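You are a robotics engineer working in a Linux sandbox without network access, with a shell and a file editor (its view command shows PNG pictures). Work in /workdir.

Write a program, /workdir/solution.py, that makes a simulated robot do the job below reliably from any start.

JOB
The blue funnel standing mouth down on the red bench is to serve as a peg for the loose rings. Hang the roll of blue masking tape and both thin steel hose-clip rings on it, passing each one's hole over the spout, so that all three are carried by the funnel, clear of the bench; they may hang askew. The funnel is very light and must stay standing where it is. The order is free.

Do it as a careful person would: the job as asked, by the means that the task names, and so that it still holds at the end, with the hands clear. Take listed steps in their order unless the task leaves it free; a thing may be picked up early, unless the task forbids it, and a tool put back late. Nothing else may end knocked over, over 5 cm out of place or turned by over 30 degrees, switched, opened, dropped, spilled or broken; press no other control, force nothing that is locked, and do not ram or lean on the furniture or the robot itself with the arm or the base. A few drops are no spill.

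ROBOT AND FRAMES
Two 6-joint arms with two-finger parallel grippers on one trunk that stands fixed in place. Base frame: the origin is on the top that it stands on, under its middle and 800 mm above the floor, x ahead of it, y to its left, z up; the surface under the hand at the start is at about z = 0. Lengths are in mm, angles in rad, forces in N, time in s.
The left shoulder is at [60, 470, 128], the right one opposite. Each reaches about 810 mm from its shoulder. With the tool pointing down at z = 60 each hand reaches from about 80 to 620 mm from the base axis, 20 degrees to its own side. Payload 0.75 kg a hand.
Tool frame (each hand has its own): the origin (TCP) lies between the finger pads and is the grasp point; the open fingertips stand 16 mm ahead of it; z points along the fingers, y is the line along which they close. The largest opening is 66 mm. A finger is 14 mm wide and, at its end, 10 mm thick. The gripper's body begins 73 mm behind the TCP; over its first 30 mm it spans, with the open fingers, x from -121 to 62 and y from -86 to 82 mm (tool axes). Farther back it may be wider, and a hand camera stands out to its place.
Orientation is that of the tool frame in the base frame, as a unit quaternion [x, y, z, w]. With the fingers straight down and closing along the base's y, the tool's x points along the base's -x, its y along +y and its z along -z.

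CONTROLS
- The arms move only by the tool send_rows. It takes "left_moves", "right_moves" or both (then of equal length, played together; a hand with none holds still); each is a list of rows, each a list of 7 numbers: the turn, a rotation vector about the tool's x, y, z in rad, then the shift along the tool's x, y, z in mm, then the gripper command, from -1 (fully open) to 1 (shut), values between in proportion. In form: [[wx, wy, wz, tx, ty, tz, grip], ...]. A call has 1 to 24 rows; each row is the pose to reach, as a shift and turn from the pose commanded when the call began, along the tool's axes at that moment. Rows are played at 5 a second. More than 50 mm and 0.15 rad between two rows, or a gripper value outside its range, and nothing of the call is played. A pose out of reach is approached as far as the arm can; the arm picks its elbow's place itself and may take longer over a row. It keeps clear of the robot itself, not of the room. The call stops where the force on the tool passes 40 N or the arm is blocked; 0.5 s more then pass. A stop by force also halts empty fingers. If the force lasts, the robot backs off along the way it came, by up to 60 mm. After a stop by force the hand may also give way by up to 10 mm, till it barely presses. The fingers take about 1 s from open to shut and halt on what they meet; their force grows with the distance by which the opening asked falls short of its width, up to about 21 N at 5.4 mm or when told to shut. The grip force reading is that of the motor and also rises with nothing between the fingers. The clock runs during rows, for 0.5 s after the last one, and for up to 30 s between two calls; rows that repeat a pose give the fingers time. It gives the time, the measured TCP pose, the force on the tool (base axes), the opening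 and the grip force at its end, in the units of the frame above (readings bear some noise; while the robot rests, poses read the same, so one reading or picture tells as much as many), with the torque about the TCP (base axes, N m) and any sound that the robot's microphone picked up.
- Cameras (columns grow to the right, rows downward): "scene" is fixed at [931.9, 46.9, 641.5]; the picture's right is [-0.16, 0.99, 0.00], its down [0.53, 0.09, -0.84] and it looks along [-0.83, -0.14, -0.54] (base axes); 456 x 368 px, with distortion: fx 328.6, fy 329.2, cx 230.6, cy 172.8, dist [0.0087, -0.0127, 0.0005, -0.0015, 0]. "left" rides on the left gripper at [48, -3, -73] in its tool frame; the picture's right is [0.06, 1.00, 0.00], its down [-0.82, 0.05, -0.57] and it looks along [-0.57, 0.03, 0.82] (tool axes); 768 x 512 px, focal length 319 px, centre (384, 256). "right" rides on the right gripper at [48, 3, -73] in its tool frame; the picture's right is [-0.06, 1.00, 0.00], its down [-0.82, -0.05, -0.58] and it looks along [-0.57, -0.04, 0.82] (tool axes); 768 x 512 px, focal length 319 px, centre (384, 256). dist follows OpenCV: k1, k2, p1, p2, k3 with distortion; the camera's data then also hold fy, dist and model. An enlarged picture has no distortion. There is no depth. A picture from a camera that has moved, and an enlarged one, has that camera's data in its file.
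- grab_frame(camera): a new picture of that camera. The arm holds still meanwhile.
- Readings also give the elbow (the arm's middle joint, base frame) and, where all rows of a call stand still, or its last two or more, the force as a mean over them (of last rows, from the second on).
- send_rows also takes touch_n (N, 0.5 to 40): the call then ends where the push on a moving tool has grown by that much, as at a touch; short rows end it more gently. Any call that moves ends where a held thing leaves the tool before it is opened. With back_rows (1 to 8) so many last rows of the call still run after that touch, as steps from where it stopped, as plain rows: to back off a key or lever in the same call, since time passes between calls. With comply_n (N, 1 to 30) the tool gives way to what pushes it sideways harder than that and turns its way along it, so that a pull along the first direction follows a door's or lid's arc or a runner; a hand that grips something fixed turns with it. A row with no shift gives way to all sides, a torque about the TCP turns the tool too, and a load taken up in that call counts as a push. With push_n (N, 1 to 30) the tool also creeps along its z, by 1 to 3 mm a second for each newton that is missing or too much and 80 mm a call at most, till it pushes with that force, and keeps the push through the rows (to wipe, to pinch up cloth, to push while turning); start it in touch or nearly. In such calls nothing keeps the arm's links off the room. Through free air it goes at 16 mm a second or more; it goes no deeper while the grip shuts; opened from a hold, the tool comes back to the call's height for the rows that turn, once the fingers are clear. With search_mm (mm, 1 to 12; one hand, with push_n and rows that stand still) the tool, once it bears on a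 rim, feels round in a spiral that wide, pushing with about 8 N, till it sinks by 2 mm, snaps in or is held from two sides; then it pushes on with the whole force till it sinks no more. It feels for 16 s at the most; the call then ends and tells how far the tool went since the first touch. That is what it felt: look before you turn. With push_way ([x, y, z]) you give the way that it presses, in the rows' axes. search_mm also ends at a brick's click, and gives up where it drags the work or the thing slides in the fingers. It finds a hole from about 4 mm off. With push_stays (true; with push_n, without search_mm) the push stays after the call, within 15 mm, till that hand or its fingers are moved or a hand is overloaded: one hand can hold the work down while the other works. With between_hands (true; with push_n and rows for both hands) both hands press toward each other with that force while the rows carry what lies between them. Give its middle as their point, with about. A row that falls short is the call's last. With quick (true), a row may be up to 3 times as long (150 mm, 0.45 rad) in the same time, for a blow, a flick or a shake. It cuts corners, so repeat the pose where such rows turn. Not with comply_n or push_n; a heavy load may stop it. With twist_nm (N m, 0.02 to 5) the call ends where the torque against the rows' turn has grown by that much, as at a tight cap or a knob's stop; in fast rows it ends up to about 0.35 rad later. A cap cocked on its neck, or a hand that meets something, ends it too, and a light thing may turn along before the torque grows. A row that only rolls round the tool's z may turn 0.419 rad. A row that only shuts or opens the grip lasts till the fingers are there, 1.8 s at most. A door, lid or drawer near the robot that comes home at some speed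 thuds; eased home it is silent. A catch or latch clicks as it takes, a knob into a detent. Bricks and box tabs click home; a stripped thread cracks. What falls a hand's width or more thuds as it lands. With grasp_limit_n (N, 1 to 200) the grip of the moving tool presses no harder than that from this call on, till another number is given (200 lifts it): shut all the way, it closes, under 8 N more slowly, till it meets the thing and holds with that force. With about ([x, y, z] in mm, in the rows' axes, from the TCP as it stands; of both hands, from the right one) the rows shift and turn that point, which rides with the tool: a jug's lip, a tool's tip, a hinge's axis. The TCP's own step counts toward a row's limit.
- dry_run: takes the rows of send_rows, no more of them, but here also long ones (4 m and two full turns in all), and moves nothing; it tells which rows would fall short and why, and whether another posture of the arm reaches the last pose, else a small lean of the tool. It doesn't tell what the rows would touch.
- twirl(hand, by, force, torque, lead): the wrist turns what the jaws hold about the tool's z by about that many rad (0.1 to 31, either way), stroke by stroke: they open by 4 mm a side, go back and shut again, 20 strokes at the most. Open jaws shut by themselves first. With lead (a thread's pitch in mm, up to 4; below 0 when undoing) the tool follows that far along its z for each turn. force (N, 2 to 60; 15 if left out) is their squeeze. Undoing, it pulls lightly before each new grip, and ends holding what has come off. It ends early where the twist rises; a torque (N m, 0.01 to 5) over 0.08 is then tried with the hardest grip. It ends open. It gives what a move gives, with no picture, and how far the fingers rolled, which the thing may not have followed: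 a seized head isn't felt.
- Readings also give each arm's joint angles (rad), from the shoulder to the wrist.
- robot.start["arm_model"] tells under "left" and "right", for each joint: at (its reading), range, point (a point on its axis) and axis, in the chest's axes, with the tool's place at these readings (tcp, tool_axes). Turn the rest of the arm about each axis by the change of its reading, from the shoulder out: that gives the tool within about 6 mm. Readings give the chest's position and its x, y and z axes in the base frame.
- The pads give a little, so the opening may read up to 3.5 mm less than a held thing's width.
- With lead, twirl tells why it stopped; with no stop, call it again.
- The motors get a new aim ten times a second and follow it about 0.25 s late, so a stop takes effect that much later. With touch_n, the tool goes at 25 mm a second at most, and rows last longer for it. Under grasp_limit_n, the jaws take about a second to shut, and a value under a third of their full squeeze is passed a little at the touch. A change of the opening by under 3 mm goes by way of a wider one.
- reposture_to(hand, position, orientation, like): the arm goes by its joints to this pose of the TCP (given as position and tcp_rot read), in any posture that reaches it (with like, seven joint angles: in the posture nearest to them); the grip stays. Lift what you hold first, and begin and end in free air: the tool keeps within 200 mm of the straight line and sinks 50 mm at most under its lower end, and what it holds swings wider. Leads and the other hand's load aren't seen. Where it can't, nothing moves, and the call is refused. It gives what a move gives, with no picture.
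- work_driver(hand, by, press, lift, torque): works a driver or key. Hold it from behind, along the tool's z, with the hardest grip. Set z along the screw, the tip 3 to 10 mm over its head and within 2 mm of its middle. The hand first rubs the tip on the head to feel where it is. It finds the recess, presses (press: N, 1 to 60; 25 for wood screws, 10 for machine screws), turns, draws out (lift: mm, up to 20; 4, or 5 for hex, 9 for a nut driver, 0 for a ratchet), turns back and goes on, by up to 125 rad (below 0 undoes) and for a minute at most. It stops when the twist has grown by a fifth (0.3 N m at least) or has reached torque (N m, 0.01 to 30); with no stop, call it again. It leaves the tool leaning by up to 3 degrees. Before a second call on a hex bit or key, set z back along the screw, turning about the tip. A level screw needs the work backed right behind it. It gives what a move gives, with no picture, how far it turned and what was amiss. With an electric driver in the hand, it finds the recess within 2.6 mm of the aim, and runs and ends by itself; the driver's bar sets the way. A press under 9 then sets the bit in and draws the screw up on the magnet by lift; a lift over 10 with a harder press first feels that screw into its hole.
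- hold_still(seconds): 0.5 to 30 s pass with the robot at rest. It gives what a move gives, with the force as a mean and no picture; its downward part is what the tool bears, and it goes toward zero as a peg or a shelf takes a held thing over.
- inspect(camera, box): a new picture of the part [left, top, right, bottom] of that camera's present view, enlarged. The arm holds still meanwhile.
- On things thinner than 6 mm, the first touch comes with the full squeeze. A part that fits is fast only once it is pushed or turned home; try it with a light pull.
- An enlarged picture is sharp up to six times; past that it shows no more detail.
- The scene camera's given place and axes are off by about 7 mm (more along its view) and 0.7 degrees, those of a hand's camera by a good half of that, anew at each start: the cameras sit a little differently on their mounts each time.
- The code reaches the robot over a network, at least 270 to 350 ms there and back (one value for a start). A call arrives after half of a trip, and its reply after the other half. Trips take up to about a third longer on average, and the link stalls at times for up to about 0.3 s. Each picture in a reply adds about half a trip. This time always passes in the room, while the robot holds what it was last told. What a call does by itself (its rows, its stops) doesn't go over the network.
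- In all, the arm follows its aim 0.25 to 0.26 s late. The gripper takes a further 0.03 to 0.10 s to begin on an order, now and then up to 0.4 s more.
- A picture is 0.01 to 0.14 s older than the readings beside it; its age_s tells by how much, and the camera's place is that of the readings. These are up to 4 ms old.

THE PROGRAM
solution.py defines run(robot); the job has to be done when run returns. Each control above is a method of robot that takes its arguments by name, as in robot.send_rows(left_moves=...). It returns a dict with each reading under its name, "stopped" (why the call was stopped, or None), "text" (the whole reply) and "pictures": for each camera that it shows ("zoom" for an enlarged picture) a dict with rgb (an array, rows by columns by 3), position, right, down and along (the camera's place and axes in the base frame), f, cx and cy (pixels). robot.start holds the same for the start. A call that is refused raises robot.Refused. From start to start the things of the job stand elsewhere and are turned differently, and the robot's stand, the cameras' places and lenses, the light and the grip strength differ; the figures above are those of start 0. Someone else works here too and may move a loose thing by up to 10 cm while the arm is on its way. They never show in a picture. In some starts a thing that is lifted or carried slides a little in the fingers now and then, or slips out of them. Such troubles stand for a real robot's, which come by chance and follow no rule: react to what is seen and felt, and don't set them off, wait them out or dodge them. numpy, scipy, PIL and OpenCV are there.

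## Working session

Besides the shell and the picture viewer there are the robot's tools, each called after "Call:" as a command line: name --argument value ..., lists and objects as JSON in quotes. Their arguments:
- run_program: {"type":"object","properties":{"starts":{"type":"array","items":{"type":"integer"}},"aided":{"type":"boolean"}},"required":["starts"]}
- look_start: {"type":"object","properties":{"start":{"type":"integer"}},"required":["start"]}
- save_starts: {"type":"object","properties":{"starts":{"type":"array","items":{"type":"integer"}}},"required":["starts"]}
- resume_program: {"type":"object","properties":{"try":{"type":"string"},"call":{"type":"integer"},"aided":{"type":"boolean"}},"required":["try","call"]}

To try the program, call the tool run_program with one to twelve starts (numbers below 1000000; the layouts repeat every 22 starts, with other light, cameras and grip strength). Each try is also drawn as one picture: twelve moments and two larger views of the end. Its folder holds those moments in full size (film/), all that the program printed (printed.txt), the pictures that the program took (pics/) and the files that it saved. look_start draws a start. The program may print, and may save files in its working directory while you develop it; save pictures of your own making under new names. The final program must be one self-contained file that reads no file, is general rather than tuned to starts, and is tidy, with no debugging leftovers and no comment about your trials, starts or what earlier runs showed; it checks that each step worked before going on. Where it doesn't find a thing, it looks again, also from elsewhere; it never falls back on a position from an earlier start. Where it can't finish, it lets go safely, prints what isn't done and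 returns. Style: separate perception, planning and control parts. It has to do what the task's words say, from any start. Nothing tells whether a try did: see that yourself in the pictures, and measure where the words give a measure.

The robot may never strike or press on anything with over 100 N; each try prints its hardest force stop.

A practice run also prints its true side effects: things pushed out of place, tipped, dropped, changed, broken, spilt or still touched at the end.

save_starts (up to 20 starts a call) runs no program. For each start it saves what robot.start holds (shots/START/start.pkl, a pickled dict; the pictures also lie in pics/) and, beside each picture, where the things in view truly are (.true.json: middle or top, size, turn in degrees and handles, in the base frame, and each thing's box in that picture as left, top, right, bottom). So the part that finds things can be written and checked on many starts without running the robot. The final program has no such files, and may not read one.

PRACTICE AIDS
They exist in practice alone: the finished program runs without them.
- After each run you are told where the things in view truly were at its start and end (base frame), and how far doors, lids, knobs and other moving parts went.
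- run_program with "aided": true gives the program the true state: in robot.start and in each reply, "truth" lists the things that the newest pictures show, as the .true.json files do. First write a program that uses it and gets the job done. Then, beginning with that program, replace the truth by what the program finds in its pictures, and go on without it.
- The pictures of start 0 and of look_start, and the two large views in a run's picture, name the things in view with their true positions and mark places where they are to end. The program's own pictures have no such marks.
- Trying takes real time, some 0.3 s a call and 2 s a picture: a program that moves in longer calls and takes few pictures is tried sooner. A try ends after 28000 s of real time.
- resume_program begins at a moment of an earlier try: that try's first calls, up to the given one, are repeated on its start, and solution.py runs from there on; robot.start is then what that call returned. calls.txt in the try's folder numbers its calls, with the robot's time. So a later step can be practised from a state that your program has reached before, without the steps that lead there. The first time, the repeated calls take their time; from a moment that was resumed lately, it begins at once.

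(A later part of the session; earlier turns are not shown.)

Call:
run_program --starts '[48,51,56,58,59,60,62,63,64]' --aided true

```text
start 48: the program ran to its end; ended at 293 s after 135 calls; force stops 0; side effects: none; picture: runs/030_start48/film.png
truly, at the start (base frame, mm): masking tape middle [241.0, 275.0, 13.0], turned -1.0 degrees; funnel middle [226.0, 85.0, 63.0], turned 15.0 degrees; hose clip middle [124.0, -68.0, 6.0], turned -133.0 degrees; hose clip middle [73.0, 254.0, 6.0], turned 54.0 degrees; spray button middle [441.0, 523.0, 214.0], slid to -0.0 (shut 0.0, open 3.0); brake cleaner can middle [441.0, 523.0, 103.0], turned -160.0 degrees; C-clamp screw middle [278.0, -477.0, 13.0], turned to 0.0 degrees (shut 0.0, open 16920.0); tin of brake grease middle [515.0, -430.0, 15.0], turned -80.0 degrees; pink shop rag middle [404.0, -605.0, 14.0]; caliper guide pin middle [435.0, -329.0, 7.0], turned -99.0 degrees; measuring jug middle [605.0, -525.0, 73.0], turned -20.0 degrees; C-clamp foot middle [274.0, -371.0, 13.0], slid to 0.0 (shut 0.0, open 118.0); blue C-clamp middle [307.0, -318.0, 13.0], turned -88.0 degrees; old dirty brake caliper bleed screw middle [333.0, 402.0, 39.0], turned to 0.0 degrees (shut 0.0, open 90.0); clean new outer brake pad middle [442.0, 407.0, 41.0], turned -110.0 degrees; lid middle [650.0, -385.0, 216.0], turned -82.0 degrees
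truly, at the end (base frame, mm): masking tape middle [216.0, 83.0, 47.0], turned -59.0 degrees; funnel middle [229.0, 83.0, 63.0], turned 16.0 degrees; hose clip middle [217.0, 71.0, 65.0], turned -32.0 degrees; hose clip middle [227.0, 72.0, 76.0], turned 31.0 degrees; brake cleaner can middle [441.0, 523.0, 103.0], turned -160.0 degrees; old dirty brake caliper piston middle [263.0, 429.0, 37.0], slid to 8.4 (shut 0.0, open 16.0); old dirty brake caliper middle [264.0, 429.0, 36.0], turned -94.0 degrees; clean new outer brake pad middle [442.0, 407.0, 41.0], turned -110.0 degrees; C-clamp foot middle [274.0, -371.0, 13.0], slid to 0.0 (shut 0.0, open 118.0); blue C-clamp middle [307.0, -318.0, 13.0], turned -88.0 degrees; clean new inner brake pad middle [486.0, 391.0, 41.0], turned -110.0 degrees; C-clamp screw middle [278.0, -477.0, 13.0], turned to 0.0 degrees (shut 0.0, open 16920.0); red charger clamp middle [643.0, 352.0, 235.0], turned 25.0 degrees; grey-brown brake caliper middle [504.0, 384.0, 36.0], turned -110.0 degrees; caliper guide pin middle [435.0, -329.0, 7.0], turned -99.0 degrees; red clamp lever middle [640.0, 351.0, 208.0], turned to 5.7 degrees (shut 0.0, open 24.0)
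truly, parts that move: spray button slides from 0 (shut) to 3 (open) mm: -0 at the start, -0 to -0 on the way, -0 at the end; C-clamp screw turns from 0 (shut) to 16920 (open) degrees: 0 at the start, 0 to 0 on the way, 0 at the end; C-clamp foot slides from 0 (shut) to 118 (open) mm: 0 at the start, 0 to 0 on the way, 0 at the end; old dirty brake caliper bleed screw turns from 0 (shut) to 90 (open) degrees: 0 at the start, 0 to 0 on the way, 0 at the end; old dirty brake caliper piston slides from 0 (shut) to 16 (open) mm: 8.4 at the start, 8.4 to 8.4 on the way, 8.4 at the end; old dirty brake caliper right sleeve slides from 0 (shut) to 58 (open) mm: 0 at the start, 0 to 0 on the way, 0 at the end; old dirty brake caliper left sleeve slides from 0 (shut) to 58 (open) mm: 0 at the start, 0 to 0 on the way, 0 at the end; vernier slider slides from 0 (shut) to 150 (open) mm: 30 at the start, 30 to 30 on the way, 30 at the end
Done: roll of tape, 1 of 1 seen hanging on the funnel.
Done: hose clip, 2 of 2 seen hanging on the funnel.

start 51: the program ran to its end; ended at 427 s after 182 calls; force stops 0; side effects: none; picture: runs/030_start51/film.png
truly, at the start (base frame, mm): masking tape middle [280.0, 274.0, 13.0], turned 7.0 degrees; funnel middle [225.0, 56.0, 63.0], turned -24.0 degrees; hose clip middle [129.0, -65.0, 6.0], turned -93.0 degrees; hose clip middle [57.0, 262.0, 6.0], turned 56.0 degrees; C-clamp screw middle [278.0, -477.0, 13.0], turned to 0.0 degrees (shut 0.0, open 16920.0); tin of brake grease middle [515.0, -430.0, 15.0], turned -80.0 degrees; pink shop rag middle [404.0, -605.0, 14.0]; caliper guide pin middle [435.0, -329.0, 7.0], turned -99.0 degrees; measuring jug middle [605.0, -525.0, 73.0], turned -20.0 degrees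; blue C-clamp middle [307.0, -318.0, 13.0], turned -88.0 degrees; spray button middle [441.0, 523.0, 214.0], slid to -0.0 (shut 0.0, open 3.0); lid middle [650.0, -385.0, 216.0], turned -82.0 degrees; black worn brake pad middle [195.0, -480.0, 5.0], turned -97.0 degrees; brake fluid bottle middle [650.0, -385.0, 112.0], turned -82.0 degrees; old dirty brake caliper right sleeve middle [285.0, 379.0, 35.0], slid to 0.0 (shut 0.0, open 58.0); old dirty brake caliper piston middle [263.0, 429.0, 37.0], slid to 8.4 (shut 0.0, open 16.0)
truly, at the end (base frame, mm): masking tape middle [217.0, 62.0, 46.0], turned -62.0 degrees; funnel middle [230.0, 55.0, 63.0], turned -24.0 degrees; hose clip middle [211.0, 61.0, 65.0], turned -99.0 degrees; hose clip middle [229.0, 58.0, 73.0], turned 82.0 degrees; spray button middle [441.0, 523.0, 214.0], slid to -0.0 (shut 0.0, open 3.0); brake cleaner can middle [441.0, 523.0, 103.0], turned -160.0 degrees; old dirty brake caliper piston middle [263.0, 429.0, 37.0], slid to 8.4 (shut 0.0, open 16.0); old dirty brake caliper middle [264.0, 429.0, 36.0], turned -94.0 degrees; clean new outer brake pad middle [442.0, 407.0, 41.0], turned -110.0 degrees; C-clamp foot middle [274.0, -371.0, 13.0], slid to 0.0 (shut 0.0, open 118.0); blue C-clamp middle [307.0, -318.0, 13.0], turned -88.0 degrees; C-clamp screw middle [278.0, -477.0, 13.0], turned to 0.0 degrees (shut 0.0, open 16920.0); clean new inner brake pad middle [486.0, 391.0, 41.0], turned -110.0 degrees; caliper guide pin middle [435.0, -329.0, 7.0], turned -99.0 degrees; red charger clamp middle [643.0, 352.0, 235.0], turned 25.0 degrees; grey-brown brake caliper middle [504.0, 384.0, 36.0], turned -110.0 degrees
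truly, parts that move: C-clamp screw turns from 0 (shut) to 16920 (open) degrees: 0 at the start, 0 to 0 on the way, 0 at the end; spray button slides from 0 (shut) to 3 (open) mm: -0 at the start, -0 to -0 on the way, -0 at the end; old dirty brake caliper right sleeve slides from 0 (shut) to 58 (open) mm: 0 at the start, 0 to 0 on the way, 0 at the end; old dirty brake caliper piston slides from 0 (shut) to 16 (open) mm: 8.4 at the start, 8.4 to 8.4 on the way, 8.4 at the end; old dirty brake caliper bleed screw turns from 0 (shut) to 90 (open) degrees: 0 at the start, 0 to 0 on the way, 0 at the end; old dirty brake caliper left sleeve slides from 0 (shut) to 58 (open) mm: 0 at the start, 0 to 0 on the way, 0 at the end; C-clamp foot slides from 0 (shut) to 118 (open) mm: 0 at the start, 0 to 0 on the way, 0 at the end; vernier slider slides from 0 (shut) to 150 (open) mm: 30 at the start, 30 to 30 on the way, 30 at the end
Trying again: the hose clip is not seen on the funnel.
Done: roll of tape, 1 of 1 seen hanging on the funnel.
Done: hose clip, 2 of 2 seen hanging on the funnel.

start 56: the program ran to its end; ended at 702 s after 303 calls; force stops 0; side effects: none; picture: runs/030_start56/film.png
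truly, at the start (base frame, mm): masking tape middle [260.0, 243.0, 13.0], turned -9.0 degrees; funnel middle [223.0, 89.0, 63.0], turned -176.0 degrees; hose clip middle [112.0, -36.0, 6.0], turned 179.0 degrees; hose clip middle [78.0, 177.0, 6.0], turned -23.0 degrees; spray button middle [441.0, 523.0, 214.0], slid to -0.0 (shut 0.0, open 3.0); C-clamp screw middle [278.0, -477.0, 13.0], turned to 0.0 degrees (shut 0.0, open 16920.0); tin of brake grease middle [515.0, -430.0, 15.0], turned -80.0 degrees; pink shop rag middle [404.0, -605.0, 14.0]; caliper guide pin middle [435.0, -329.0, 7.0], turned -99.0 degrees; C-clamp foot middle [274.0, -371.0, 13.0], slid to 0.0 (shut 0.0, open 118.0); measuring jug middle [605.0, -525.0, 73.0], turned -20.0 degrees; blue C-clamp middle [307.0, -318.0, 13.0], turned -88.0 degrees; lid middle [650.0, -385.0, 216.0], turned -82.0 degrees; brake cleaner can middle [441.0, 523.0, 103.0], turned -160.0 degrees; old dirty brake caliper bleed screw middle [333.0, 402.0, 39.0], turned to 0.0 degrees (shut 0.0, open 90.0); old dirty brake caliper piston middle [263.0, 429.0, 37.0], slid to 8.4 (shut 0.0, open 16.0)
truly, at the end (base frame, mm): masking tape middle [233.0, 92.0, 45.0], turned 2.0 degrees; funnel middle [222.0, 88.0, 63.0], turned -176.0 degrees; hose clip middle [238.0, 97.0, 65.0], turned 136.0 degrees; hose clip middle [234.0, 80.0, 74.0], turned 17.0 degrees; spray button middle [441.0, 523.0, 214.0], slid to -0.0 (shut 0.0, open 3.0); brake cleaner can middle [441.0, 523.0, 103.0], turned -160.0 degrees; old dirty brake caliper middle [264.0, 429.0, 36.0], turned -94.0 degrees; clean new outer brake pad middle [442.0, 407.0, 41.0], turned -110.0 degrees; C-clamp foot middle [274.0, -371.0, 13.0], slid to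 0.0 (shut 0.0, open 118.0); blue C-clamp middle [307.0, -318.0, 13.0], turned -88.0 degrees; clean new inner brake pad middle [486.0, 391.0, 41.0], turned -110.0 degrees; C-clamp screw middle [278.0, -477.0, 13.0], turned to 0.0 degrees (shut 0.0, open 16920.0); caliper guide pin middle [435.0, -329.0, 7.0], turned -99.0 degrees; red charger clamp middle [643.0, 352.0, 235.0], turned 25.0 degrees; grey-brown brake caliper middle [504.0, 384.0, 36.0], turned -110.0 degrees; red clamp lever middle [640.0, 351.0, 208.0], turned to 5.7 degrees (shut 0.0, open 24.0)
truly, parts that move: spray button slides from 0 (shut) to 3 (open) mm: -0 at the start, -0 to -0 on the way, -0 at the end; C-clamp screw turns from 0 (shut) to 16920 (open) degrees: 0 at the start, 0 to 0 on the way, 0 at the end; C-clamp foot slides from 0 (shut) to 118 (open) mm: 0 at the start, 0 to 0 on the way, 0 at the end; old dirty brake caliper bleed screw turns from 0 (shut) to 90 (open) degrees: 0 at the start, 0 to 0 on the way, 0 at the end; old dirty brake caliper piston slides from 0 (shut) to 16 (open) mm: 8.4 at the start, 8.4 to 8.4 on the way, 8.4 at the end; old dirty brake caliper right sleeve slides from 0 (shut) to 58 (open) mm: 0 at the start, 0 to 0 on the way, 0 at the end; old dirty brake caliper left sleeve slides from 0 (shut) to 58 (open) mm: 0 at the start, 0 to 0 on the way, 0 at the end; vernier slider slides from 0 (shut) to 150 (open) mm: 30 at the start, 30 to 30 on the way, 30 at the end
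Trying again: the funnel is not seen standing.
Trying again: the funnel is not seen standing.
Done: roll of tape, 1 of 1 seen hanging on the funnel.
Not done: hose clip, 1 of 2 seen hanging on the funnel.

start 58: the program ran to its end; ended at 385 s after 175 calls; force stops 0; side effects: none; picture: runs/030_start58/film.png
truly, at the start (base frame, mm): masking tape middle [270.0, 250.0, 13.0], turned -90.0 degrees; funnel middle [228.0, 86.0, 63.0], turned 88.0 degrees; hose clip middle [124.0, -127.0, 6.0], turned 14.0 degrees; hose clip middle [34.0, 173.0, 6.0], turned 55.0 degrees; C-clamp screw middle [278.0, -477.0, 13.0], turned to 0.0 degrees (shut 0.0, open 16920.0); tin of brake grease middle [515.0, -430.0, 15.0], turned -80.0 degrees; pink shop rag middle [404.0, -605.0, 14.0]; caliper guide pin middle [435.0, -329.0, 7.0], turned -99.0 degrees; C-clamp foot middle [274.0, -371.0, 13.0], slid to 0.0 (shut 0.0, open 118.0); measuring jug middle [605.0, -525.0, 73.0], turned -20.0 degrees; blue C-clamp middle [307.0, -318.0, 13.0], turned -88.0 degrees; black worn brake pad middle [195.0, -480.0, 5.0], turned -97.0 degrees; brake fluid bottle middle [650.0, -385.0, 112.0], turned -82.0 degrees; rusty worn brake pad middle [200.0, -305.0, 5.0], turned -82.0 degrees; old dirty brake caliper right sleeve middle [285.0, 379.0, 35.0], slid to 0.0 (shut 0.0, open 58.0); steel parts dish middle [530.0, -240.0, 21.0], turned -90.0 degrees
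truly, at the end (base frame, mm): masking tape middle [211.0, 53.0, 47.0], turned -142.0 degrees; funnel middle [216.0, 61.0, 63.0], turned 83.0 degrees; hose clip middle [220.0, 39.0, 75.0], turned 13.0 degrees; hose clip middle [219.0, 45.0, 65.0], turned 42.0 degrees; brake cleaner can middle [441.0, 523.0, 103.0], turned -160.0 degrees; old dirty brake caliper piston middle [263.0, 429.0, 37.0], slid to 8.4 (shut 0.0, open 16.0); old dirty brake caliper middle [264.0, 429.0, 36.0], turned -94.0 degrees; clean new outer brake pad middle [442.0, 407.0, 41.0], turned -110.0 degrees; C-clamp foot middle [274.0, -371.0, 13.0], slid to 0.0 (shut 0.0, open 118.0); blue C-clamp middle [307.0, -318.0, 13.0], turned -88.0 degrees; clean new inner brake pad middle [486.0, 391.0, 41.0], turned -110.0 degrees; C-clamp screw middle [278.0, -477.0, 13.0], turned to 0.0 degrees (shut 0.0, open 16920.0); caliper guide pin middle [435.0, -329.0, 7.0], turned -99.0 degrees; grey-brown brake caliper middle [504.0, 384.0, 36.0], turned -110.0 degrees; red clamp lever middle [640.0, 351.0, 208.0], turned to 5.7 degrees (shut 0.0, open 24.0); rusty worn brake pad middle [200.0, -305.0, 5.0], turned -82.0 degrees
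truly, parts that move: C-clamp screw turns from 0 (shut) to 16920 (open) degrees: 0 at the start, 0 to 0 on the way, 0 at the end; C-clamp foot slides from 0 (shut) to 118 (open) mm: 0 at the start, 0 to 0 on the way, 0 at the end; old dirty brake caliper right sleeve slides from 0 (shut) to 58 (open) mm: 0 at the start, 0 to 0 on the way, 0 at the end; old dirty brake caliper piston slides from 0 (shut) to 16 (open) mm: 8.4 at the start, 8.4 to 8.4 on the way, 8.4 at the end; old dirty brake caliper bleed screw turns from 0 (shut) to 90 (open) degrees: 0 at the start, 0 to 0 on the way, 0 at the end; old dirty brake caliper left sleeve slides from 0 (shut) to 58 (open) mm: 0 at the start, 0 to 0 on the way, 0 at the end; old rusty brake caliper left sleeve slides from 0 (shut) to 58 (open) mm: 0 at the start, 0 to 0 on the way, 0 at the end; old rusty brake caliper piston slides from 0 (shut) to 16 (open) mm: 8.4 at the start, 8.4 to 8.4 on the way, 8.4 at the end
Trying again: something is in the right hand's way.
Trying again: the hose clip is not where it was.
Done: roll of tape, 1 of 1 seen hanging on the funnel.
Done: hose clip, 2 of 2 seen hanging on the funnel.

start 59: the program ran to its end; ended at 410 s after 197 calls; force stops 0; side effects: none; picture: runs/030_start59/film.png
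truly, at the start (base frame, mm): masking tape middle [256.0, 240.0, 13.0], turned 7.0 degrees; funnel middle [172.0, 72.0, 63.0], turned 160.0 degrees; hose clip middle [101.0, -132.0, 6.0], turned -142.0 degrees; hose clip middle [75.0, 206.0, 6.0], turned -115.0 degrees; C-clamp screw middle [278.0, -477.0, 13.0], turned to 0.0 degrees (shut 0.0, open 16920.0); tin of brake grease middle [515.0, -430.0, 15.0], turned -80.0 degrees; pink shop rag middle [404.0, -605.0, 14.0]; caliper guide pin middle [435.0, -329.0, 7.0], turned -99.0 degrees; C-clamp foot middle [274.0, -371.0, 13.0], slid to 0.0 (shut 0.0, open 118.0); measuring jug middle [605.0, -525.0, 73.0], turned -20.0 degrees; blue C-clamp middle [307.0, -318.0, 13.0], turned -88.0 degrees; black worn brake pad middle [195.0, -480.0, 5.0], turned -97.0 degrees; old dirty brake caliper bleed screw middle [333.0, 402.0, 39.0], turned to 0.0 degrees (shut 0.0, open 90.0); brake fluid bottle middle [650.0, -385.0, 112.0], turned -82.0 degrees; brake cleaner can middle [441.0, 523.0, 103.0], turned -160.0 degrees; old dirty brake caliper right sleeve middle [285.0, 379.0, 35.0], slid to 0.0 (shut 0.0, open 58.0)
truly, at the end (base frame, mm): masking tape middle [183.0, 74.0, 47.0], turned -91.0 degrees; funnel middle [171.0, 72.0, 63.0], turned 160.0 degrees; hose clip middle [190.0, 75.0, 74.0], turned 140.0 degrees; hose clip middle [176.0, 75.0, 66.0], turned -118.0 degrees; brake cleaner can middle [441.0, 523.0, 103.0], turned -160.0 degrees; old dirty brake caliper piston middle [263.0, 429.0, 37.0], slid to 8.4 (shut 0.0, open 16.0); old dirty brake caliper middle [264.0, 429.0, 36.0], turned -94.0 degrees; clean new outer brake pad middle [442.0, 407.0, 41.0], turned -110.0 degrees; C-clamp foot middle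 [274.0, -371.0, 13.0], slid to 0.0 (shut 0.0, open 118.0); blue C-clamp middle [307.0, -318.0, 13.0], turned -88.0 degrees; C-clamp screw middle [278.0, -477.0, 13.0], turned to 0.0 degrees (shut 0.0, open 16920.0); clean new inner brake pad middle [486.0, 391.0, 41.0], turned -110.0 degrees; caliper guide pin middle [435.0, -329.0, 7.0], turned -99.0 degrees; grey-brown brake caliper middle [504.0, 384.0, 36.0], turned -110.0 degrees; rusty worn brake pad middle [200.0, -305.0, 5.0], turned -82.0 degrees; red clamp lever middle [640.0, 351.0, 208.0], turned to 5.7 degrees (shut 0.0, open 24.0)
truly, parts that move: C-clamp screw turns from 0 (shut) to 16920 (open) degrees: 0 at the start, 0 to 0 on the way, 0 at the end; C-clamp foot slides from 0 (shut) to 118 (open) mm: 0 at the start, 0 to 0 on the way, 0 at the end; old dirty brake caliper bleed screw turns from 0 (shut) to 90 (open) degrees: 0 at the start, 0 to 0 on the way, 0 at the end; old dirty brake caliper right sleeve slides from 0 (shut) to 58 (open) mm: 0 at the start, 0 to 0 on the way, 0 at the end; old dirty brake caliper piston slides from 0 (shut) to 16 (open) mm: 8.4 at the start, 8.4 to 8.4 on the way, 8.4 at the end; old dirty brake caliper left sleeve slides from 0 (shut) to 58 (open) mm: 0 at the start, 0 to 0 on the way, 0 at the end; vernier slider slides from 0 (shut) to 150 (open) mm: 30 at the start, 30 to 30 on the way, 30 at the end; old rusty brake caliper piston slides from 0 (shut) to 16 (open) mm: 8.4 at the start, 8.4 to 8.4 on the way, 8.4 at the end
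Trying again: the spout is not seen.
Trying again: the hose clip is not where it was.
Done: roll of tape, 1 of 1 seen hanging on the funnel.
Done: hose clip, 2 of 2 seen hanging on the funnel.

start 60: the program ran to its end; ended at 292 s after 134 calls; force stops 0; side effects: none; picture: runs/030_start60/film.png
truly, at the start (base frame, mm): masking tape middle [232.0, 235.0, 13.0], turned -65.0 degrees; funnel middle [210.0, 51.0, 63.0], turned 95.0 degrees; hose clip middle [93.0, 20.0, 6.0], turned -135.0 degrees; hose clip middle [112.0, 271.0, 6.0], turned 89.0 degrees; C-clamp screw middle [278.0, -477.0, 13.0], turned to 0.0 degrees (shut 0.0, open 16920.0); tin of brake grease middle [515.0, -430.0, 15.0], turned -80.0 degrees; pink shop rag middle [404.0, -605.0, 14.0]; caliper guide pin middle [435.0, -329.0, 7.0], turned -99.0 degrees; C-clamp foot middle [274.0, -371.0, 13.0], slid to 0.0 (shut 0.0, open 118.0); measuring jug middle [605.0, -525.0, 73.0], turned -20.0 degrees; blue C-clamp middle [307.0, -318.0, 13.0], turned -88.0 degrees; lid middle [650.0, -385.0, 216.0], turned -82.0 degrees; black worn brake pad middle [195.0, -480.0, 5.0], turned -97.0 degrees; brake fluid bottle middle [650.0, -385.0, 112.0], turned -82.0 degrees; old dirty brake caliper right sleeve middle [285.0, 379.0, 35.0], slid to 0.0 (shut 0.0, open 58.0); rusty worn brake pad middle [200.0, -305.0, 5.0], turned -82.0 degrees
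truly, at the end (base frame, mm): masking tape middle [213.0, 40.0, 46.0], turned -57.0 degrees; funnel middle [208.0, 49.0, 63.0], turned 95.0 degrees; hose clip middle [200.0, 42.0, 75.0], turned -95.0 degrees; hose clip middle [216.0, 47.0, 65.0], turned 140.0 degrees; C-clamp screw middle [278.0, -477.0, 13.0], turned to 0.0 degrees (shut 0.0, open 16920.0); tin of brake grease middle [515.0, -430.0, 15.0], turned -80.0 degrees; pink shop rag middle [404.0, -605.0, 14.0]; caliper guide pin middle [435.0, -329.0, 7.0], turned -99.0 degrees; C-clamp foot middle [274.0, -371.0, 13.0], slid to 0.0 (shut 0.0, open 118.0); measuring jug middle [605.0, -525.0, 73.0], turned -20.0 degrees; blue C-clamp middle [307.0, -318.0, 13.0], turned -88.0 degrees; old dirty brake caliper bleed screw middle [333.0, 402.0, 39.0], turned to 0.0 degrees (shut 0.0, open 90.0); lid middle [650.0, -385.0, 216.0], turned -82.0 degrees; old dirty brake caliper piston middle [263.0, 429.0, 37.0], slid to 8.4 (shut 0.0, open 16.0); black worn brake pad middle [195.0, -480.0, 5.0], turned -97.0 degrees; old dirty brake caliper middle [264.0, 429.0, 36.0], turned -94.0 degrees
truly, parts that move: C-clamp screw turns from 0 (shut) to 16920 (open) degrees: 0 at the start, 0 to 0 on the way, 0 at the end; C-clamp foot slides from 0 (shut) to 118 (open) mm: 0 at the start, 0 to 0 on the way, 0 at the end; old dirty brake caliper right sleeve slides from 0 (shut) to 58 (open) mm: 0 at the start, 0 to 0 on the way, 0 at the end; old dirty brake caliper piston slides from 0 (shut) to 16 (open) mm: 8.4 at the start, 8.4 to 8.4 on the way, 8.4 at the end; old dirty brake caliper bleed screw turns from 0 (shut) to 90 (open) degrees: 0 at the start, 0 to 0 on the way, 0 at the end; old dirty brake caliper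 left sleeve slides from 0 (shut) to 58 (open) mm: 0 at the start, 0 to 0 on the way, 0 at the end; vernier slider slides from 0 (shut) to 150 (open) mm: 30 at the start, 30 to 30 on the way, 30 at the end; old rusty brake caliper piston slides from 0 (shut) to 16 (open) mm: 8.4 at the start, 8.4 to 8.4 on the way, 8.4 at the end
Done: roll of tape, 1 of 1 seen hanging on the funnel.
Done: hose clip, 2 of 2 seen hanging on the funnel.

start 62: the program ran to its end; ended at 308 s after 139 calls; force stops 0; side effects: none; picture: runs/030_start62/film.png
truly, at the start (base frame, mm): masking tape middle [246.0, 251.0, 13.0], turned -120.0 degrees; funnel middle [200.0, 90.0, 63.0], turned -90.0 degrees; hose clip middle [103.0, 68.0, 6.0], turned 84.0 degrees; hose clip middle [81.0, 145.0, 6.0], turned 154.0 degrees; spray button middle [441.0, 523.0, 214.0], slid to -0.0 (shut 0.0, open 3.0); C-clamp screw middle [278.0, -477.0, 13.0], turned to 0.0 degrees (shut 0.0, open 16920.0); tin of brake grease middle [515.0, -430.0, 15.0], turned -80.0 degrees; pink shop rag middle [404.0, -605.0, 14.0]; caliper guide pin middle [435.0, -329.0, 7.0], turned -99.0 degrees; C-clamp foot middle [274.0, -371.0, 13.0], slid to 0.0 (shut 0.0, open 118.0); measuring jug middle [605.0, -525.0, 73.0], turned -20.0 degrees; blue C-clamp middle [307.0, -318.0, 13.0], turned -88.0 degrees; lid middle [650.0, -385.0, 216.0], turned -82.0 degrees; brake cleaner can middle [441.0, 523.0, 103.0], turned -160.0 degrees; old dirty brake caliper piston middle [263.0, 429.0, 37.0], slid to 8.4 (shut 0.0, open 16.0); old dirty brake caliper left sleeve middle [292.0, 476.0, 35.0], slid to 0.0 (shut 0.0, open 58.0)
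truly, at the end (base frame, mm): masking tape middle [201.0, 99.0, 45.0], turned -91.0 degrees; funnel middle [201.0, 93.0, 63.0], turned -90.0 degrees; hose clip middle [208.0, 104.0, 76.0], turned 117.0 degrees; hose clip middle [209.0, 109.0, 65.0], turned 138.0 degrees; spray button middle [441.0, 523.0, 214.0], slid to -0.0 (shut 0.0, open 3.0); C-clamp screw middle [278.0, -477.0, 13.0], turned to 0.0 degrees (shut 0.0, open 16920.0); tin of brake grease middle [515.0, -430.0, 15.0], turned -80.0 degrees; pink shop rag middle [404.0, -605.0, 14.0]; caliper guide pin middle [435.0, -329.0, 7.0], turned -99.0 degrees; C-clamp foot middle [274.0, -371.0, 13.0], slid to 0.0 (shut 0.0, open 118.0); measuring jug middle [605.0, -525.0, 73.0], turned -20.0 degrees; blue C-clamp middle [307.0, -318.0, 13.0], turned -88.0 degrees; lid middle [650.0, -385.0, 216.0], turned -82.0 degrees; brake cleaner can middle [441.0, 523.0, 103.0], turned -160.0 degrees; old dirty brake caliper piston middle [263.0, 429.0, 37.0], slid to 8.4 (shut 0.0, open 16.0); black worn brake pad middle [195.0, -480.0, 5.0], turned -97.0 degrees
truly, parts that move: spray button slides from 0 (shut) to 3 (open) mm: -0 at the start, -0 to -0 on the way, -0 at the end; C-clamp screw turns from 0 (shut) to 16920 (open) degrees: 0 at the start, 0 to 0 on the way, 0 at the end; C-clamp foot slides from 0 (shut) to 118 (open) mm: 0 at the start, 0 to 0 on the way, 0 at the end; old dirty brake caliper piston slides from 0 (shut) to 16 (open) mm: 8.4 at the start, 8.4 to 8.4 on the way, 8.4 at the end; old dirty brake caliper left sleeve slides from 0 (shut) to 58 (open) mm: 0 at the start, 0 to 0 on the way, 0 at the end; old dirty brake caliper right sleeve slides from 0 (shut) to 58 (open) mm: 0 at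 the start, 0 to 0 on the way, 0 at the end; old dirty brake caliper bleed screw turns from 0 (shut) to 90 (open) degrees: 0 at the start, 0 to 0 on the way, 0 at the end; old rusty brake caliper piston slides from 0 (shut) to 16 (open) mm: 8.4 at the start, 8.4 to 8.4 on the way, 8.4 at the end
Done: roll of tape, 1 of 1 seen hanging on the funnel.
Done: hose clip, 2 of 2 seen hanging on the funnel.

start 63: the program ran to its end; ended at 452 s after 231 calls; force stops 0; side effects: none; picture: runs/030_start63/film.png
truly, at the start (base frame, mm): masking tape middle [254.0, 253.0, 13.0], turned 153.0 degrees; funnel middle [177.0, 81.0, 63.0], turned -169.0 degrees; hose clip middle [107.0, -120.0, 6.0], turned -21.0 degrees; hose clip middle [44.0, 185.0, 6.0], turned 68.0 degrees; spray button middle [441.0, 523.0, 214.0], slid to -0.0 (shut 0.0, open 3.0); C-clamp screw middle [278.0, -477.0, 13.0], turned to 0.0 degrees (shut 0.0, open 16920.0); tin of brake grease middle [515.0, -430.0, 15.0], turned -80.0 degrees; pink shop rag middle [404.0, -605.0, 14.0]; caliper guide pin middle [435.0, -329.0, 7.0], turned -99.0 degrees; measuring jug middle [605.0, -525.0, 73.0], turned -20.0 degrees; C-clamp foot middle [274.0, -371.0, 13.0], slid to 0.0 (shut 0.0, open 118.0); blue C-clamp middle [307.0, -318.0, 13.0], turned -88.0 degrees; brake cleaner can middle [441.0, 523.0, 103.0], turned -160.0 degrees; lid middle [650.0, -385.0, 216.0], turned -82.0 degrees; black worn brake pad middle [195.0, -480.0, 5.0], turned -97.0 degrees; brake fluid bottle middle [650.0, -385.0, 112.0], turned -82.0 degrees
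truly, at the end (base frame, mm): masking tape middle [183.0, 86.0, 47.0], turned 121.0 degrees; funnel middle [177.0, 82.0, 63.0], turned -169.0 degrees; hose clip middle [186.0, 81.0, 76.0], turned -3.0 degrees; hose clip middle [187.0, 76.0, 65.0], turned -6.0 degrees; spray button middle [441.0, 523.0, 214.0], slid to -0.0 (shut 0.0, open 3.0); brake cleaner can middle [441.0, 523.0, 103.0], turned -160.0 degrees; old dirty brake caliper middle [264.0, 429.0, 36.0], turned -94.0 degrees; clean new outer brake pad middle [442.0, 407.0, 41.0], turned -110.0 degrees; C-clamp foot middle [274.0, -371.0, 13.0], slid to 0.0 (shut 0.0, open 118.0); blue C-clamp middle [307.0, -318.0, 13.0], turned -88.0 degrees; clean new inner brake pad middle [486.0, 391.0, 41.0], turned -110.0 degrees; C-clamp screw middle [278.0, -477.0, 13.0], turned to 0.0 degrees (shut 0.0, open 16920.0); caliper guide pin middle [435.0, -329.0, 7.0], turned -99.0 degrees; red charger clamp middle [643.0, 352.0, 235.0], turned 25.0 degrees; grey-brown brake caliper middle [504.0, 384.0, 36.0], turned -110.0 degrees; red clamp lever middle [640.0, 351.0, 208.0], turned to 5.7 degrees (shut 0.0, open 24.0)
truly, parts that move: spray button slides from 0 (shut) to 3 (open) mm: -0 at the start, -0 to -0 on the way, -0 at the end; C-clamp screw turns from 0 (shut) to 16920 (open) degrees: 0 at the start, 0 to 0 on the way, 0 at the end; C-clamp foot slides from 0 (shut) to 118 (open) mm: 0 at the start, 0 to 0 on the way, 0 at the end; old dirty brake caliper piston slides from 0 (shut) to 16 (open) mm: 8.4 at the start, 8.4 to 8.4 on the way, 8.4 at the end; old dirty brake caliper right sleeve slides from 0 (shut) to 58 (open) mm: 0 at the start, 0 to 0 on the way, 0 at the end; old dirty brake caliper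 bleed screw turns from 0 (shut) to 90 (open) degrees: 0 at the start, 0 to 0 on the way, 0 at the end; old dirty brake caliper left sleeve slides from 0 (shut) to 58 (open) mm: 0 at the start, 0 to 0 on the way, 0 at the end; vernier slider slides from 0 (shut) to 150 (open) mm: 30 at the start, 30 to 30 on the way, 30 at the end
Trying again: stopped in row 8 (left hand): the held thing left the tool.
Trying again: stopped in row 1 (right hand): the held thing left the tool.
Trying again: the hose clip is not where it was.
Done: roll of tape, 1 of 1 seen hanging on the funnel.
Done: hose clip, 2 of 2 seen hanging on the funnel.

start 64: the program ran to its end; ended at 383 s after 180 calls; force stops 0; side effects: none; picture: runs/030_start64/film.png
truly, at the start (base frame, mm): masking tape middle [221.0, 268.0, 13.0], turned -15.0 degrees; funnel middle [207.0, 93.0, 63.0], turned 84.0 degrees; hose clip middle [122.0, -93.0, 6.0], turned 95.0 degrees; hose clip middle [56.0, 226.0, 6.0], turned 29.0 degrees; C-clamp screw middle [278.0, -477.0, 13.0], turned to 0.0 degrees (shut 0.0, open 16920.0); tin of brake grease middle [515.0, -430.0, 15.0], turned -80.0 degrees; pink shop rag middle [404.0, -605.0, 14.0]; caliper guide pin middle [435.0, -329.0, 7.0], turned -99.0 degrees; C-clamp foot middle [274.0, -371.0, 13.0], slid to 0.0 (shut 0.0, open 118.0); measuring jug middle [605.0, -525.0, 73.0], turned -20.0 degrees; blue C-clamp middle [307.0, -318.0, 13.0], turned -88.0 degrees; black worn brake pad middle [195.0, -480.0, 5.0], turned -97.0 degrees; brake fluid bottle middle [650.0, -385.0, 112.0], turned -82.0 degrees; old dirty brake caliper bleed screw middle [333.0, 402.0, 39.0], turned to 0.0 degrees (shut 0.0, open 90.0); old dirty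 brake caliper right sleeve middle [285.0, 379.0, 35.0], slid to 0.0 (shut 0.0, open 58.0); old dirty brake caliper piston middle [263.0, 429.0, 37.0], slid to 8.4 (shut 0.0, open 16.0)
truly, at the end (base frame, mm): masking tape middle [209.0, 84.0, 45.0], turned -8.0 degrees; funnel middle [209.0, 91.0, 63.0], turned 84.0 degrees; hose clip middle [208.0, 72.0, 66.0], turned -5.0 degrees; hose clip middle [212.0, 68.0, 76.0], turned 2.0 degrees; brake cleaner can middle [441.0, 523.0, 103.0], turned -160.0 degrees; old dirty brake caliper piston middle [263.0, 429.0, 37.0], slid to 8.4 (shut 0.0, open 16.0); old dirty brake caliper middle [264.0, 429.0, 36.0], turned -94.0 degrees; clean new outer brake pad middle [442.0, 407.0, 41.0], turned -110.0 degrees; clean new inner brake pad middle [486.0, 391.0, 41.0], turned -110.0 degrees; C-clamp foot middle [274.0, -371.0, 13.0], slid to 0.0 (shut 0.0, open 118.0); blue C-clamp middle [307.0, -318.0, 13.0], turned -88.0 degrees; C-clamp screw middle [278.0, -477.0, 13.0], turned to 0.0 degrees (shut 0.0, open 16920.0); grey-brown brake caliper middle [504.0, 384.0, 36.0], turned -110.0 degrees; red charger clamp middle [643.0, 352.0, 235.0], turned 25.0 degrees; red clamp lever middle [640.0, 351.0, 208.0], turned to 5.7 degrees (shut 0.0, open 24.0); caliper guide pin middle [435.0, -329.0, 7.0], turned -99.0 degrees
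truly, parts that move: C-clamp screw turns from 0 (shut) to 16920 (open) degrees: 0 at the start, 0 to 0 on the way, 0 at the end; C-clamp foot slides from 0 (shut) to 118 (open) mm: 0 at the start, 0 to 0 on the way, 0 at the end; old dirty brake caliper bleed screw turns from 0 (shut) to 90 (open) degrees: 0 at the start, 0 to 0 on the way, 0 at the end; old dirty brake caliper right sleeve slides from 0 (shut) to 58 (open) mm: 0 at the start, 0 to 0 on the way, 0 at the end; old dirty brake caliper piston slides from 0 (shut) to 16 (open) mm: 8.4 at the start, 8.4 to 8.4 on the way, 8.4 at the end; old dirty brake caliper left sleeve slides from 0 (shut) to 58 (open) mm: 0 at the start, 0 to 0 on the way, 0 at the end; vernier slider slides from 0 (shut) to 150 (open) mm: 30 at the start, 30 to 30 on the way, 30 at the end; old rusty brake caliper left sleeve slides from 0 (shut) to 58 (open) mm: 0 at the start, 0 to 0 on the way, 0 at the end
Trying again: the roll of tape is not where it was.
Trying again: stopped in row 7 (left hand): the held thing left the tool.
Done: roll of tape, 1 of 1 seen hanging on the funnel.
Done: hose clip, 2 of 2 seen hanging on the funnel.
```

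```bash
cd /workdir/runs; grep -n "PRINT\|truth funnel\|> pick\|< choose_grasp\|> put_down" 030_start58/log.txt | cut -c1-200
```

```text
1:      truth funnel [228.  86.  63.] t0
44:> pick roll of tape 
46:< choose_grasp yaw -1.07 pitch 0.00 off 47 room 16 cpu 1.1
53:< choose_grasp yaw -1.01 pitch 0.00 off 47 room 16 cpu 1.1
113:      truth funnel [231.  86.  63.] t0
127:> pick hose clip 
166:< choose_grasp yaw 2.90 pitch 0.00 off -4 room 16 cpu 0.5
174:< choose_grasp yaw 2.89 pitch 0.00 off -5 room 16 cpu 0.5
218:      truth funnel [216.  62.  63.] t0
222:PRINT Trying again: something is in the right hand's way.
223:> put_down
244:> pick hose clip 
249:< choose_grasp yaw -0.91 pitch 0.00 off 0 room 16 cpu 0.6
256:< choose_grasp yaw -0.82 pitch 0.00 off 0 room 16 cpu 0.5
329:> pick hose clip 
331:< choose_grasp yaw 0.33 pitch 0.30 off 0 room 16 cpu 0.4
337:PRINT Trying again: the hose clip is not where it was.
344:> pick hose clip 
348:< choose_grasp yaw 2.94 pitch 0.00 off 0 room 16 cpu 0.5
356:< choose_grasp yaw 1.29 pitch 0.18 off 0 room 16 cpu 0.7
444:PRINT Done: roll of tape, 1 of 1 seen hanging on the funnel.
445:PRINT Done: hose clip, 2 of 2 seen hanging on the funnel.
```

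```bash
cd /workdir/runs; grep -n "PRINT\|truth funnel\|> pick\|inspect_funnel" 030_start56/log.txt | cut -c1-200; echo; grep -n "PRINT\|truth funnel\|> pick\|inspect_funnel" 030_start51/log.txt | cut -c1-200;  echo; grep -n "PRINT\|truth funnel\|> pick\|inspect_funnel" 030_start59/log.txt | cut -c1-200
```

```text
1:      truth funnel [223.  89.  63.] t0
51:> pick roll of tape 
123:      truth funnel [221.  88.  63.] t0
131:> inspect_funnel roll of tape
136:< inspect_funnel 1 cpu 0.9
137:> pick hose clip 
221:> inspect_funnel hose clip
231:< inspect_funnel 1 cpu 2.7
232:> pick hose clip 
320:> inspect_funnel hose clip
337:PRINT Trying again: the funnel is not seen standing.
489:> inspect_funnel hose clip
506:PRINT Trying again: the funnel is not seen standing.
656:> inspect_funnel hose clip
672:< inspect_funnel 0 cpu 3.5
675:PRINT Done: roll of tape, 1 of 1 seen hanging on the funnel.
676:PRINT Not done: hose clip, 1 of 2 seen hanging on the funnel.

1:      truth funnel [225.  56.  63.] t0
46:> pick roll of tape 
114:      truth funnel [231.  54.  63.] t0
122:> inspect_funnel roll of tape
127:< inspect_funnel 1 cpu 1.0
128:> pick hose clip 
211:> inspect_funnel hose clip
216:< inspect_funnel 1 cpu 1.2
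217:> pick hose clip 
293:> inspect_funnel hose clip
307:< inspect_funnel 1 cpu 4.0
308:PRINT Trying again: the hose clip is not seen on the funnel.
430:> inspect_funnel hose clip
435:< inspect_funnel 2 cpu 1.1
438:PRINT Done: roll of tape, 1 of 1 seen hanging on the funnel.
439:PRINT Done: hose clip, 2 of 2 seen hanging on the funnel.

1:      truth funnel [172.  72.  63.] t0
40:> pick roll of tape 
103:PRINT Trying again: the spout is not seen.
126:> pick roll of tape 
193:      truth funnel [171.  69.  63.] t0
196:      truth funnel [171.  71.  63.] t0
203:> inspect_funnel roll of tape
209:< inspect_funnel 1 cpu 1.1
210:> pick hose clip 
284:> inspect_funnel hose clip
289:< inspect_funnel 1 cpu 1.1
290:> pick hose clip 
339:PRINT Trying again: the hose clip is not where it was.
350:> pick hose clip 
449:> inspect_funnel hose clip
463:< inspect_funnel 2 cpu 4.8
467:PRINT Done: roll of tape, 1 of 1 seen hanging on the funnel.
468:PRINT Done: hose clip, 2 of 2 seen hanging on the funnel.
```

```bash
cd /workdir/runs; sed -n 166,226p 030_start58/log.txt | cut -c1-200
```

```text
< choose_grasp yaw 2.90 pitch 0.00 off -4 room 16 cpu 0.5
  #65 rows r n=24 d=[192.6  56.4  39.1] t=150.2 p=[ 108.5 -152.4  146.2] w=66.3 F=[-1.  1.  6.] 
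  #66 rows r n=2 d=[ 0.4  0.1 18.6] t=151.5 p=[ 108.8 -151.2  126.8] w=66.3 F=[1. 1. 7.] 
     err [-1.6  0.6 -1.2] [-0.1  0.   0.3]
  #67 look 28 
  #68 look 29 zoom
     fit clip s=0.88 at [ 121.6 -128.4    2. ] tilt [0.5 2.7] | in tool [  6.9 -25.4 124.1] [-0.1 -2.8]
> choose_grasp hose clip 
< choose_grasp yaw 2.89 pitch 0.00 off -5 room 16 cpu 0.5
  #70 rows r n=4 d=[  3.5 -35.3  -7.9] t=155.6 p=[ 118.4 -120.6  130.1] w=66.3 F=[ -3. -14.  -4.] 
     err [-1.6  0.8 -1.1] [ 0.  -0.   0.3]
  #71 look 30 zoom
     fit clip s=0.87 at [ 121.3 -128.1    2.7] tilt [-0.2  1.8] | in tool [  3.9   0.6 127.3] [-0.4  0.9]
  #72 rows r n=8 d=[ 1.3  6.7 70.6] t=158.9 p=[ 119.1 -127.2   65.6] w=66.3 F=[0. 1. 6.] 
     err [ 2.1 -0.2  0.1] [-0.4 -0.6 -0.2]
  #73 look 31 zoom
     fit clip s=0.89 at [ 123.  -127.5    2.1] tilt [-0.4  2.1] | in tool [ 2.4 -2.9 63. ] [ 0.4 -0.3]
  #74 rows r n=4 d=[-0.1  0.4 23.1] t=162.0 p=[ 119.  -128.6   42. ] w=66.3 F=[0. 1. 6.] 
     err [ 0.2 -0.  -0.1] [-0.3 -0.4 -0. ]
  #75 look 32 zoom
     fit clip s=0.86 at [ 123.7 -127.4    2. ] tilt [-0.5  2.1] | in tool [ 3.3 -4.2 40. ] [0.3 0. ]
  #76 rows r n=4 d=[ 1.2  1.  22.5] t=164.9 p=[ 120.6 -130.2   20.4] w=66.3 F=[-0.  3.  7.] 
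     err [ 0.9 -0.   0.3] [-0.1  0.1 -0. ]
  #77 look 33 zoom
     fit clip s=0.88 at [ 124.1 -127.     1.5] tilt [-0.5  2.4] | in tool [ 2.4 -4.9 18.2] [-0.2 -0.4]
     can_close off 0.1 -0.1 -0.2
  #78 rows r n=3 d=[0. 0. 0.] t=168.2 p=[ 120.6 -130.9   19.4] w=39.1 F=[-1. -1.  7.] 
      truth hose clip [ 125. -133.    6.] t0 [ 34. 173.   6.] t0
  #79 rows r n=7 d=[ -1.3  -5.2 -46.2] t=170.4 p=[ 120.1 -129.8   50.7] w=39.1 F=[ 0. -0. -9.] 
      truth hose clip [ 124. -132.   37.] t1 [ 34. 173.   6.] t0
     err [-0.3 -0.3 -3.7] [-0.9  0.2 -0. ]
  #80 look 34 zoom
     fit held s=0.32 at [ 123.2 -132.    32.6] tilt [1.4 3.3] | in tool [ 3.3  0.1 18.3] [ 1.4 -0.6]
< pick  cpu 19.7
> carry_to_spout
  #82 rows r n=24 d=[  40.  -216.9 -150.3] t=178.5 p=[211.7  76.1 204.8] w=39.1 F=[ -6. -25. -10.] 
      truth hose clip [207.  76. 191.] t12 [ 34. 173.   6.] t0
  #83 rows r n=7 d=[-15.7 -14.   20.6] t=180.8 p=[225.   93.8 188.4] w=39.1 F=[-2. -5.  2.] 
      truth hose clip [219.  95. 174.] t14 [ 34. 173.   6.] t0
     err [-6.3 -4.7 -5.3] [-0.3  0.1  0.7]
  #84 look 35 
     fit held s=0.32 at [225.   93.7 169.8] tilt [ -2.6 -11.4] | in tool [ 3.8  0.1 17.7] [ 0.6 -0.9]
     fit spout at [232.2  73.9 120.4] | in tool [ 30.  -12.4  63. ]
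< carry_to_spout  cpu 2.2
> close_in  
  #85 rows r n=5 d=[ -9.4 -15.9  26.4] t=185.1 p=[245.3 102.6 164.8] w=39.1 F=[-2. -3.  3.] 
      truth hose clip [239. 104. 151.] t15 [ 34. 173.   6.] t0
     err [1.8 1.1 1.3] [ 0.6 -0.3 -0. ]
  #86 look 36 zoom
     fit held s=0.34 at [245.3 102.9 146.7] tilt [ -3.2 -12.4] | in tool [ 3.8  0.1 17.7] [ 0.6 -0.9]
     fit spout at [231.6  73.  124.8] | in tool [40.4  4.3 32.2]
  #87 rows r n=8 d=[34.5  8.7 -5.3] t=190.0 p=[229.6  73.2 143.2] w=39.1 F=[10. 29.  5.] 
      truth funnel [216.  62.  63.] t0
      truth masking tape [211.  54.  47.] t6
      truth hose clip [223.  75. 129.] t13 [ 34. 173.   6.] t0
     err [ -2.3  -0.9 -14.1] [-0.6  0.6 -0. ]
PRINT Trying again: something is in the right hand's way.
> put_down
  #88 rows r n=24 d=[267.6  51.8 -37.7] t=196.9 p=[  96.9 -167.   146.4] w=39.1 F=[-0.  0.  5.] 
      truth hose clip [ 100. -169.  133.] t3 [ 34. 173.   6.] t0
  #89 rows r n=2 d=[0.  0.  9.9] t=198.2 p=[  96.9 -167.4  136.2] w=39.1 F=[1. 2. 7.] 
```

```bash
cd /workdir/runs; sed -n 316,337p 030_start56/log.txt | cut -c1-200; echo ...; sed -n 656,672p 030_start56/log.txt | cut -c1-200; cat ../dev/show.py
```

```text
     err [-0.7 -1.6 -4.3] [0.2 0.5 0.1]
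  #126 rows l n=4 d=[  0.6  -0.4 -34.6] t=253.4 p=[237.2  97.  202.1] w=65.8 F=[ 1. -4. -6.] 
     err [ 0.2 -0.3  2.1] [-0.2 -0.1 -0.1]
< let_go  cpu 0.0
> inspect_funnel hose clip
  #127 rows l n=7 d=[20.7  5.6 -9.5] t=255.8 p=[228.5 114.4 215.6] w=65.8 F=[  7. -13.   2.] 
     err [1.3 1.2 0.6] [ 0.1 -0.5  0.2]
  #128 look 52 zoom
  #129 look 53 
     fit spout at [231.4 101.8 127.5] | in tool [-12.8  -3.4  88.2]
  #130 rows l n=15 d=[-11.5  10.7   9.1] t=261.9 p=[239.4 113.6 216.4] w=65.8 F=[-4.  7. -1.] 
     err [-0.8  0.5  1.4] [-0.   0.3 -0.2]
  #131 look 54 zoom
  #132 look 55 
     fit spout at [231.3 101.6 126.9] | in tool [-14.   -1.1  89.4]
  #133 rows l n=24 d=[-18.6 -12.7   1.6] t=269.9 p=[220.2 102.7 214.6] w=65.8 F=[-3.  7. -2.] 
  #134 rows l n=2 d=[-0. -0.  0.] t=271.1 p=[220.3 102.6 214.7] w=65.8 F=[-2.  6. -2.] 
     err [ 1.3 -0.5 -0.3] [ 0.4 -0.4 -0.1]
  #135 look 56 zoom
  #136 look 57 
     fit spout at [232.9 101.2 123.8] | in tool [-12.    0.9  90.9]
PRINT Trying again: the funnel is not seen standing.
...
> inspect_funnel hose clip
  #294 rows l n=16 d=[  25.7 -297.8   85.3] t=681.3 p=[214.8 114.7 216. ] w=65.8 F=[-2.  8. -2.] 
     err [ 1.6 -0.5  1. ] [ 0.  -0.8  0.2]
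  #295 look 155 zoom
  #296 look 156 
     fit spout at [231.6 101.4 125. ] | in tool [-18.    9.7  91.5]
  #297 rows l n=15 d=[-4.3 11.6  0.1] t=687.8 p=[227.  114.5 215.4] w=65.8 F=[-5.  9. -4.] 
     err [ 0.8 -0.1  0.4] [-0.1 -0.1  0.1]
  #298 look 157 zoom
  #299 look 158 
     fit spout at [231.2 101.1 124.4] | in tool [-9.6 10.  91.1]
  #300 rows l n=24 d=[-21.2 -16.9   0.8] t=695.8 p=[203.  104.3 214.9] w=65.8 F=[-4. 11. -6.] 
  #301 rows l n=2 d=[ 0.  0. -0.] t=697.0 p=[202.9 104.1 215.1] w=65.8 F=[-4. 11. -5.] 
     err [-1.8 -1.2  0.1] [ 0.4  0.1 -0.1]
  #302 look 159 zoom
     fit spout at [204.4 104.1 143.7] | in tool [-1.6 -0.  71.5]
< inspect_funnel 0 cpu 3.5
import sys
from common import *
def load(run):
    D=pickle.load(open(glob.glob(f'/workdir/runs/{run}*/data.pkl')[-1],'rb'))
    for d in D: d['cam']['rgb']=cv2.imdecode(d['cam']['rgb'],1)
    return D
def view_of(d):
    v=View(d['cam']); v.rgb=d['cam']['rgb']; v.tool=Pose(d['p'],d['R'])
    if d['w'] is not None:
        if d['mount'] is not None: v.camera=v.camera.shifted(d['R']@d['mount'])
        v.mask_fingers(v.tool,d['w'])
    return v
def tape_circ(eye): return [Outline(*circle(*c,full_turn(50)),{}) for c in TAPE_CIRCLES]
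def clip_circ(eye): return [Outline(*circle(*c,full_turn(40)),{}) for c in CLIP_CIRCLES[:2]]
def drawn(d,i,least=0.15):
    v=view_of(d); im=v.rgb.copy(); y=20
    best={}
    for n,p,R,s in d['fits']:
        k=(n,tuple(np.round(p[:2]/60)))
        if s>least and s>best.get(k,(0,))[0]: best[k]=(s,n,p,R)
    for s,n,p,R in best.values():
        if n in globals(): drawfit(im,v,Sighting(Pose(p,R),s),globals()[n])
        cv2.putText(im,'%s %.2f'%(n[:5],s),(70,y),0,0.7,(255,255,0),2); y+=24
    cv2.putText(im,str(i),(5,28),0,1,(0,255,0),2)
    return im
if __name__=='__main__':
    D=load(sys.argv[1]); idx=[]
    for a in sys.argv[2].split(','):
        a=a.split('-'); idx+=list(range(int(a[0]),min(int(a[-1])+1,len(D))))
    cols=int(sys.argv[3]) if len(sys.argv)>3 else 4
    w=min(768,1800//cols)
    mont([drawn(D[i],i,2 if len(sys.argv)>4 else 0.15) for i in idx],cols=cols,w=w,h=w*2//3)
```

```bash
cd /workdir/dev; python3 show.py 030_start56 52,53,54,56,159,155 3 nofits
```

```text
(no output)
```

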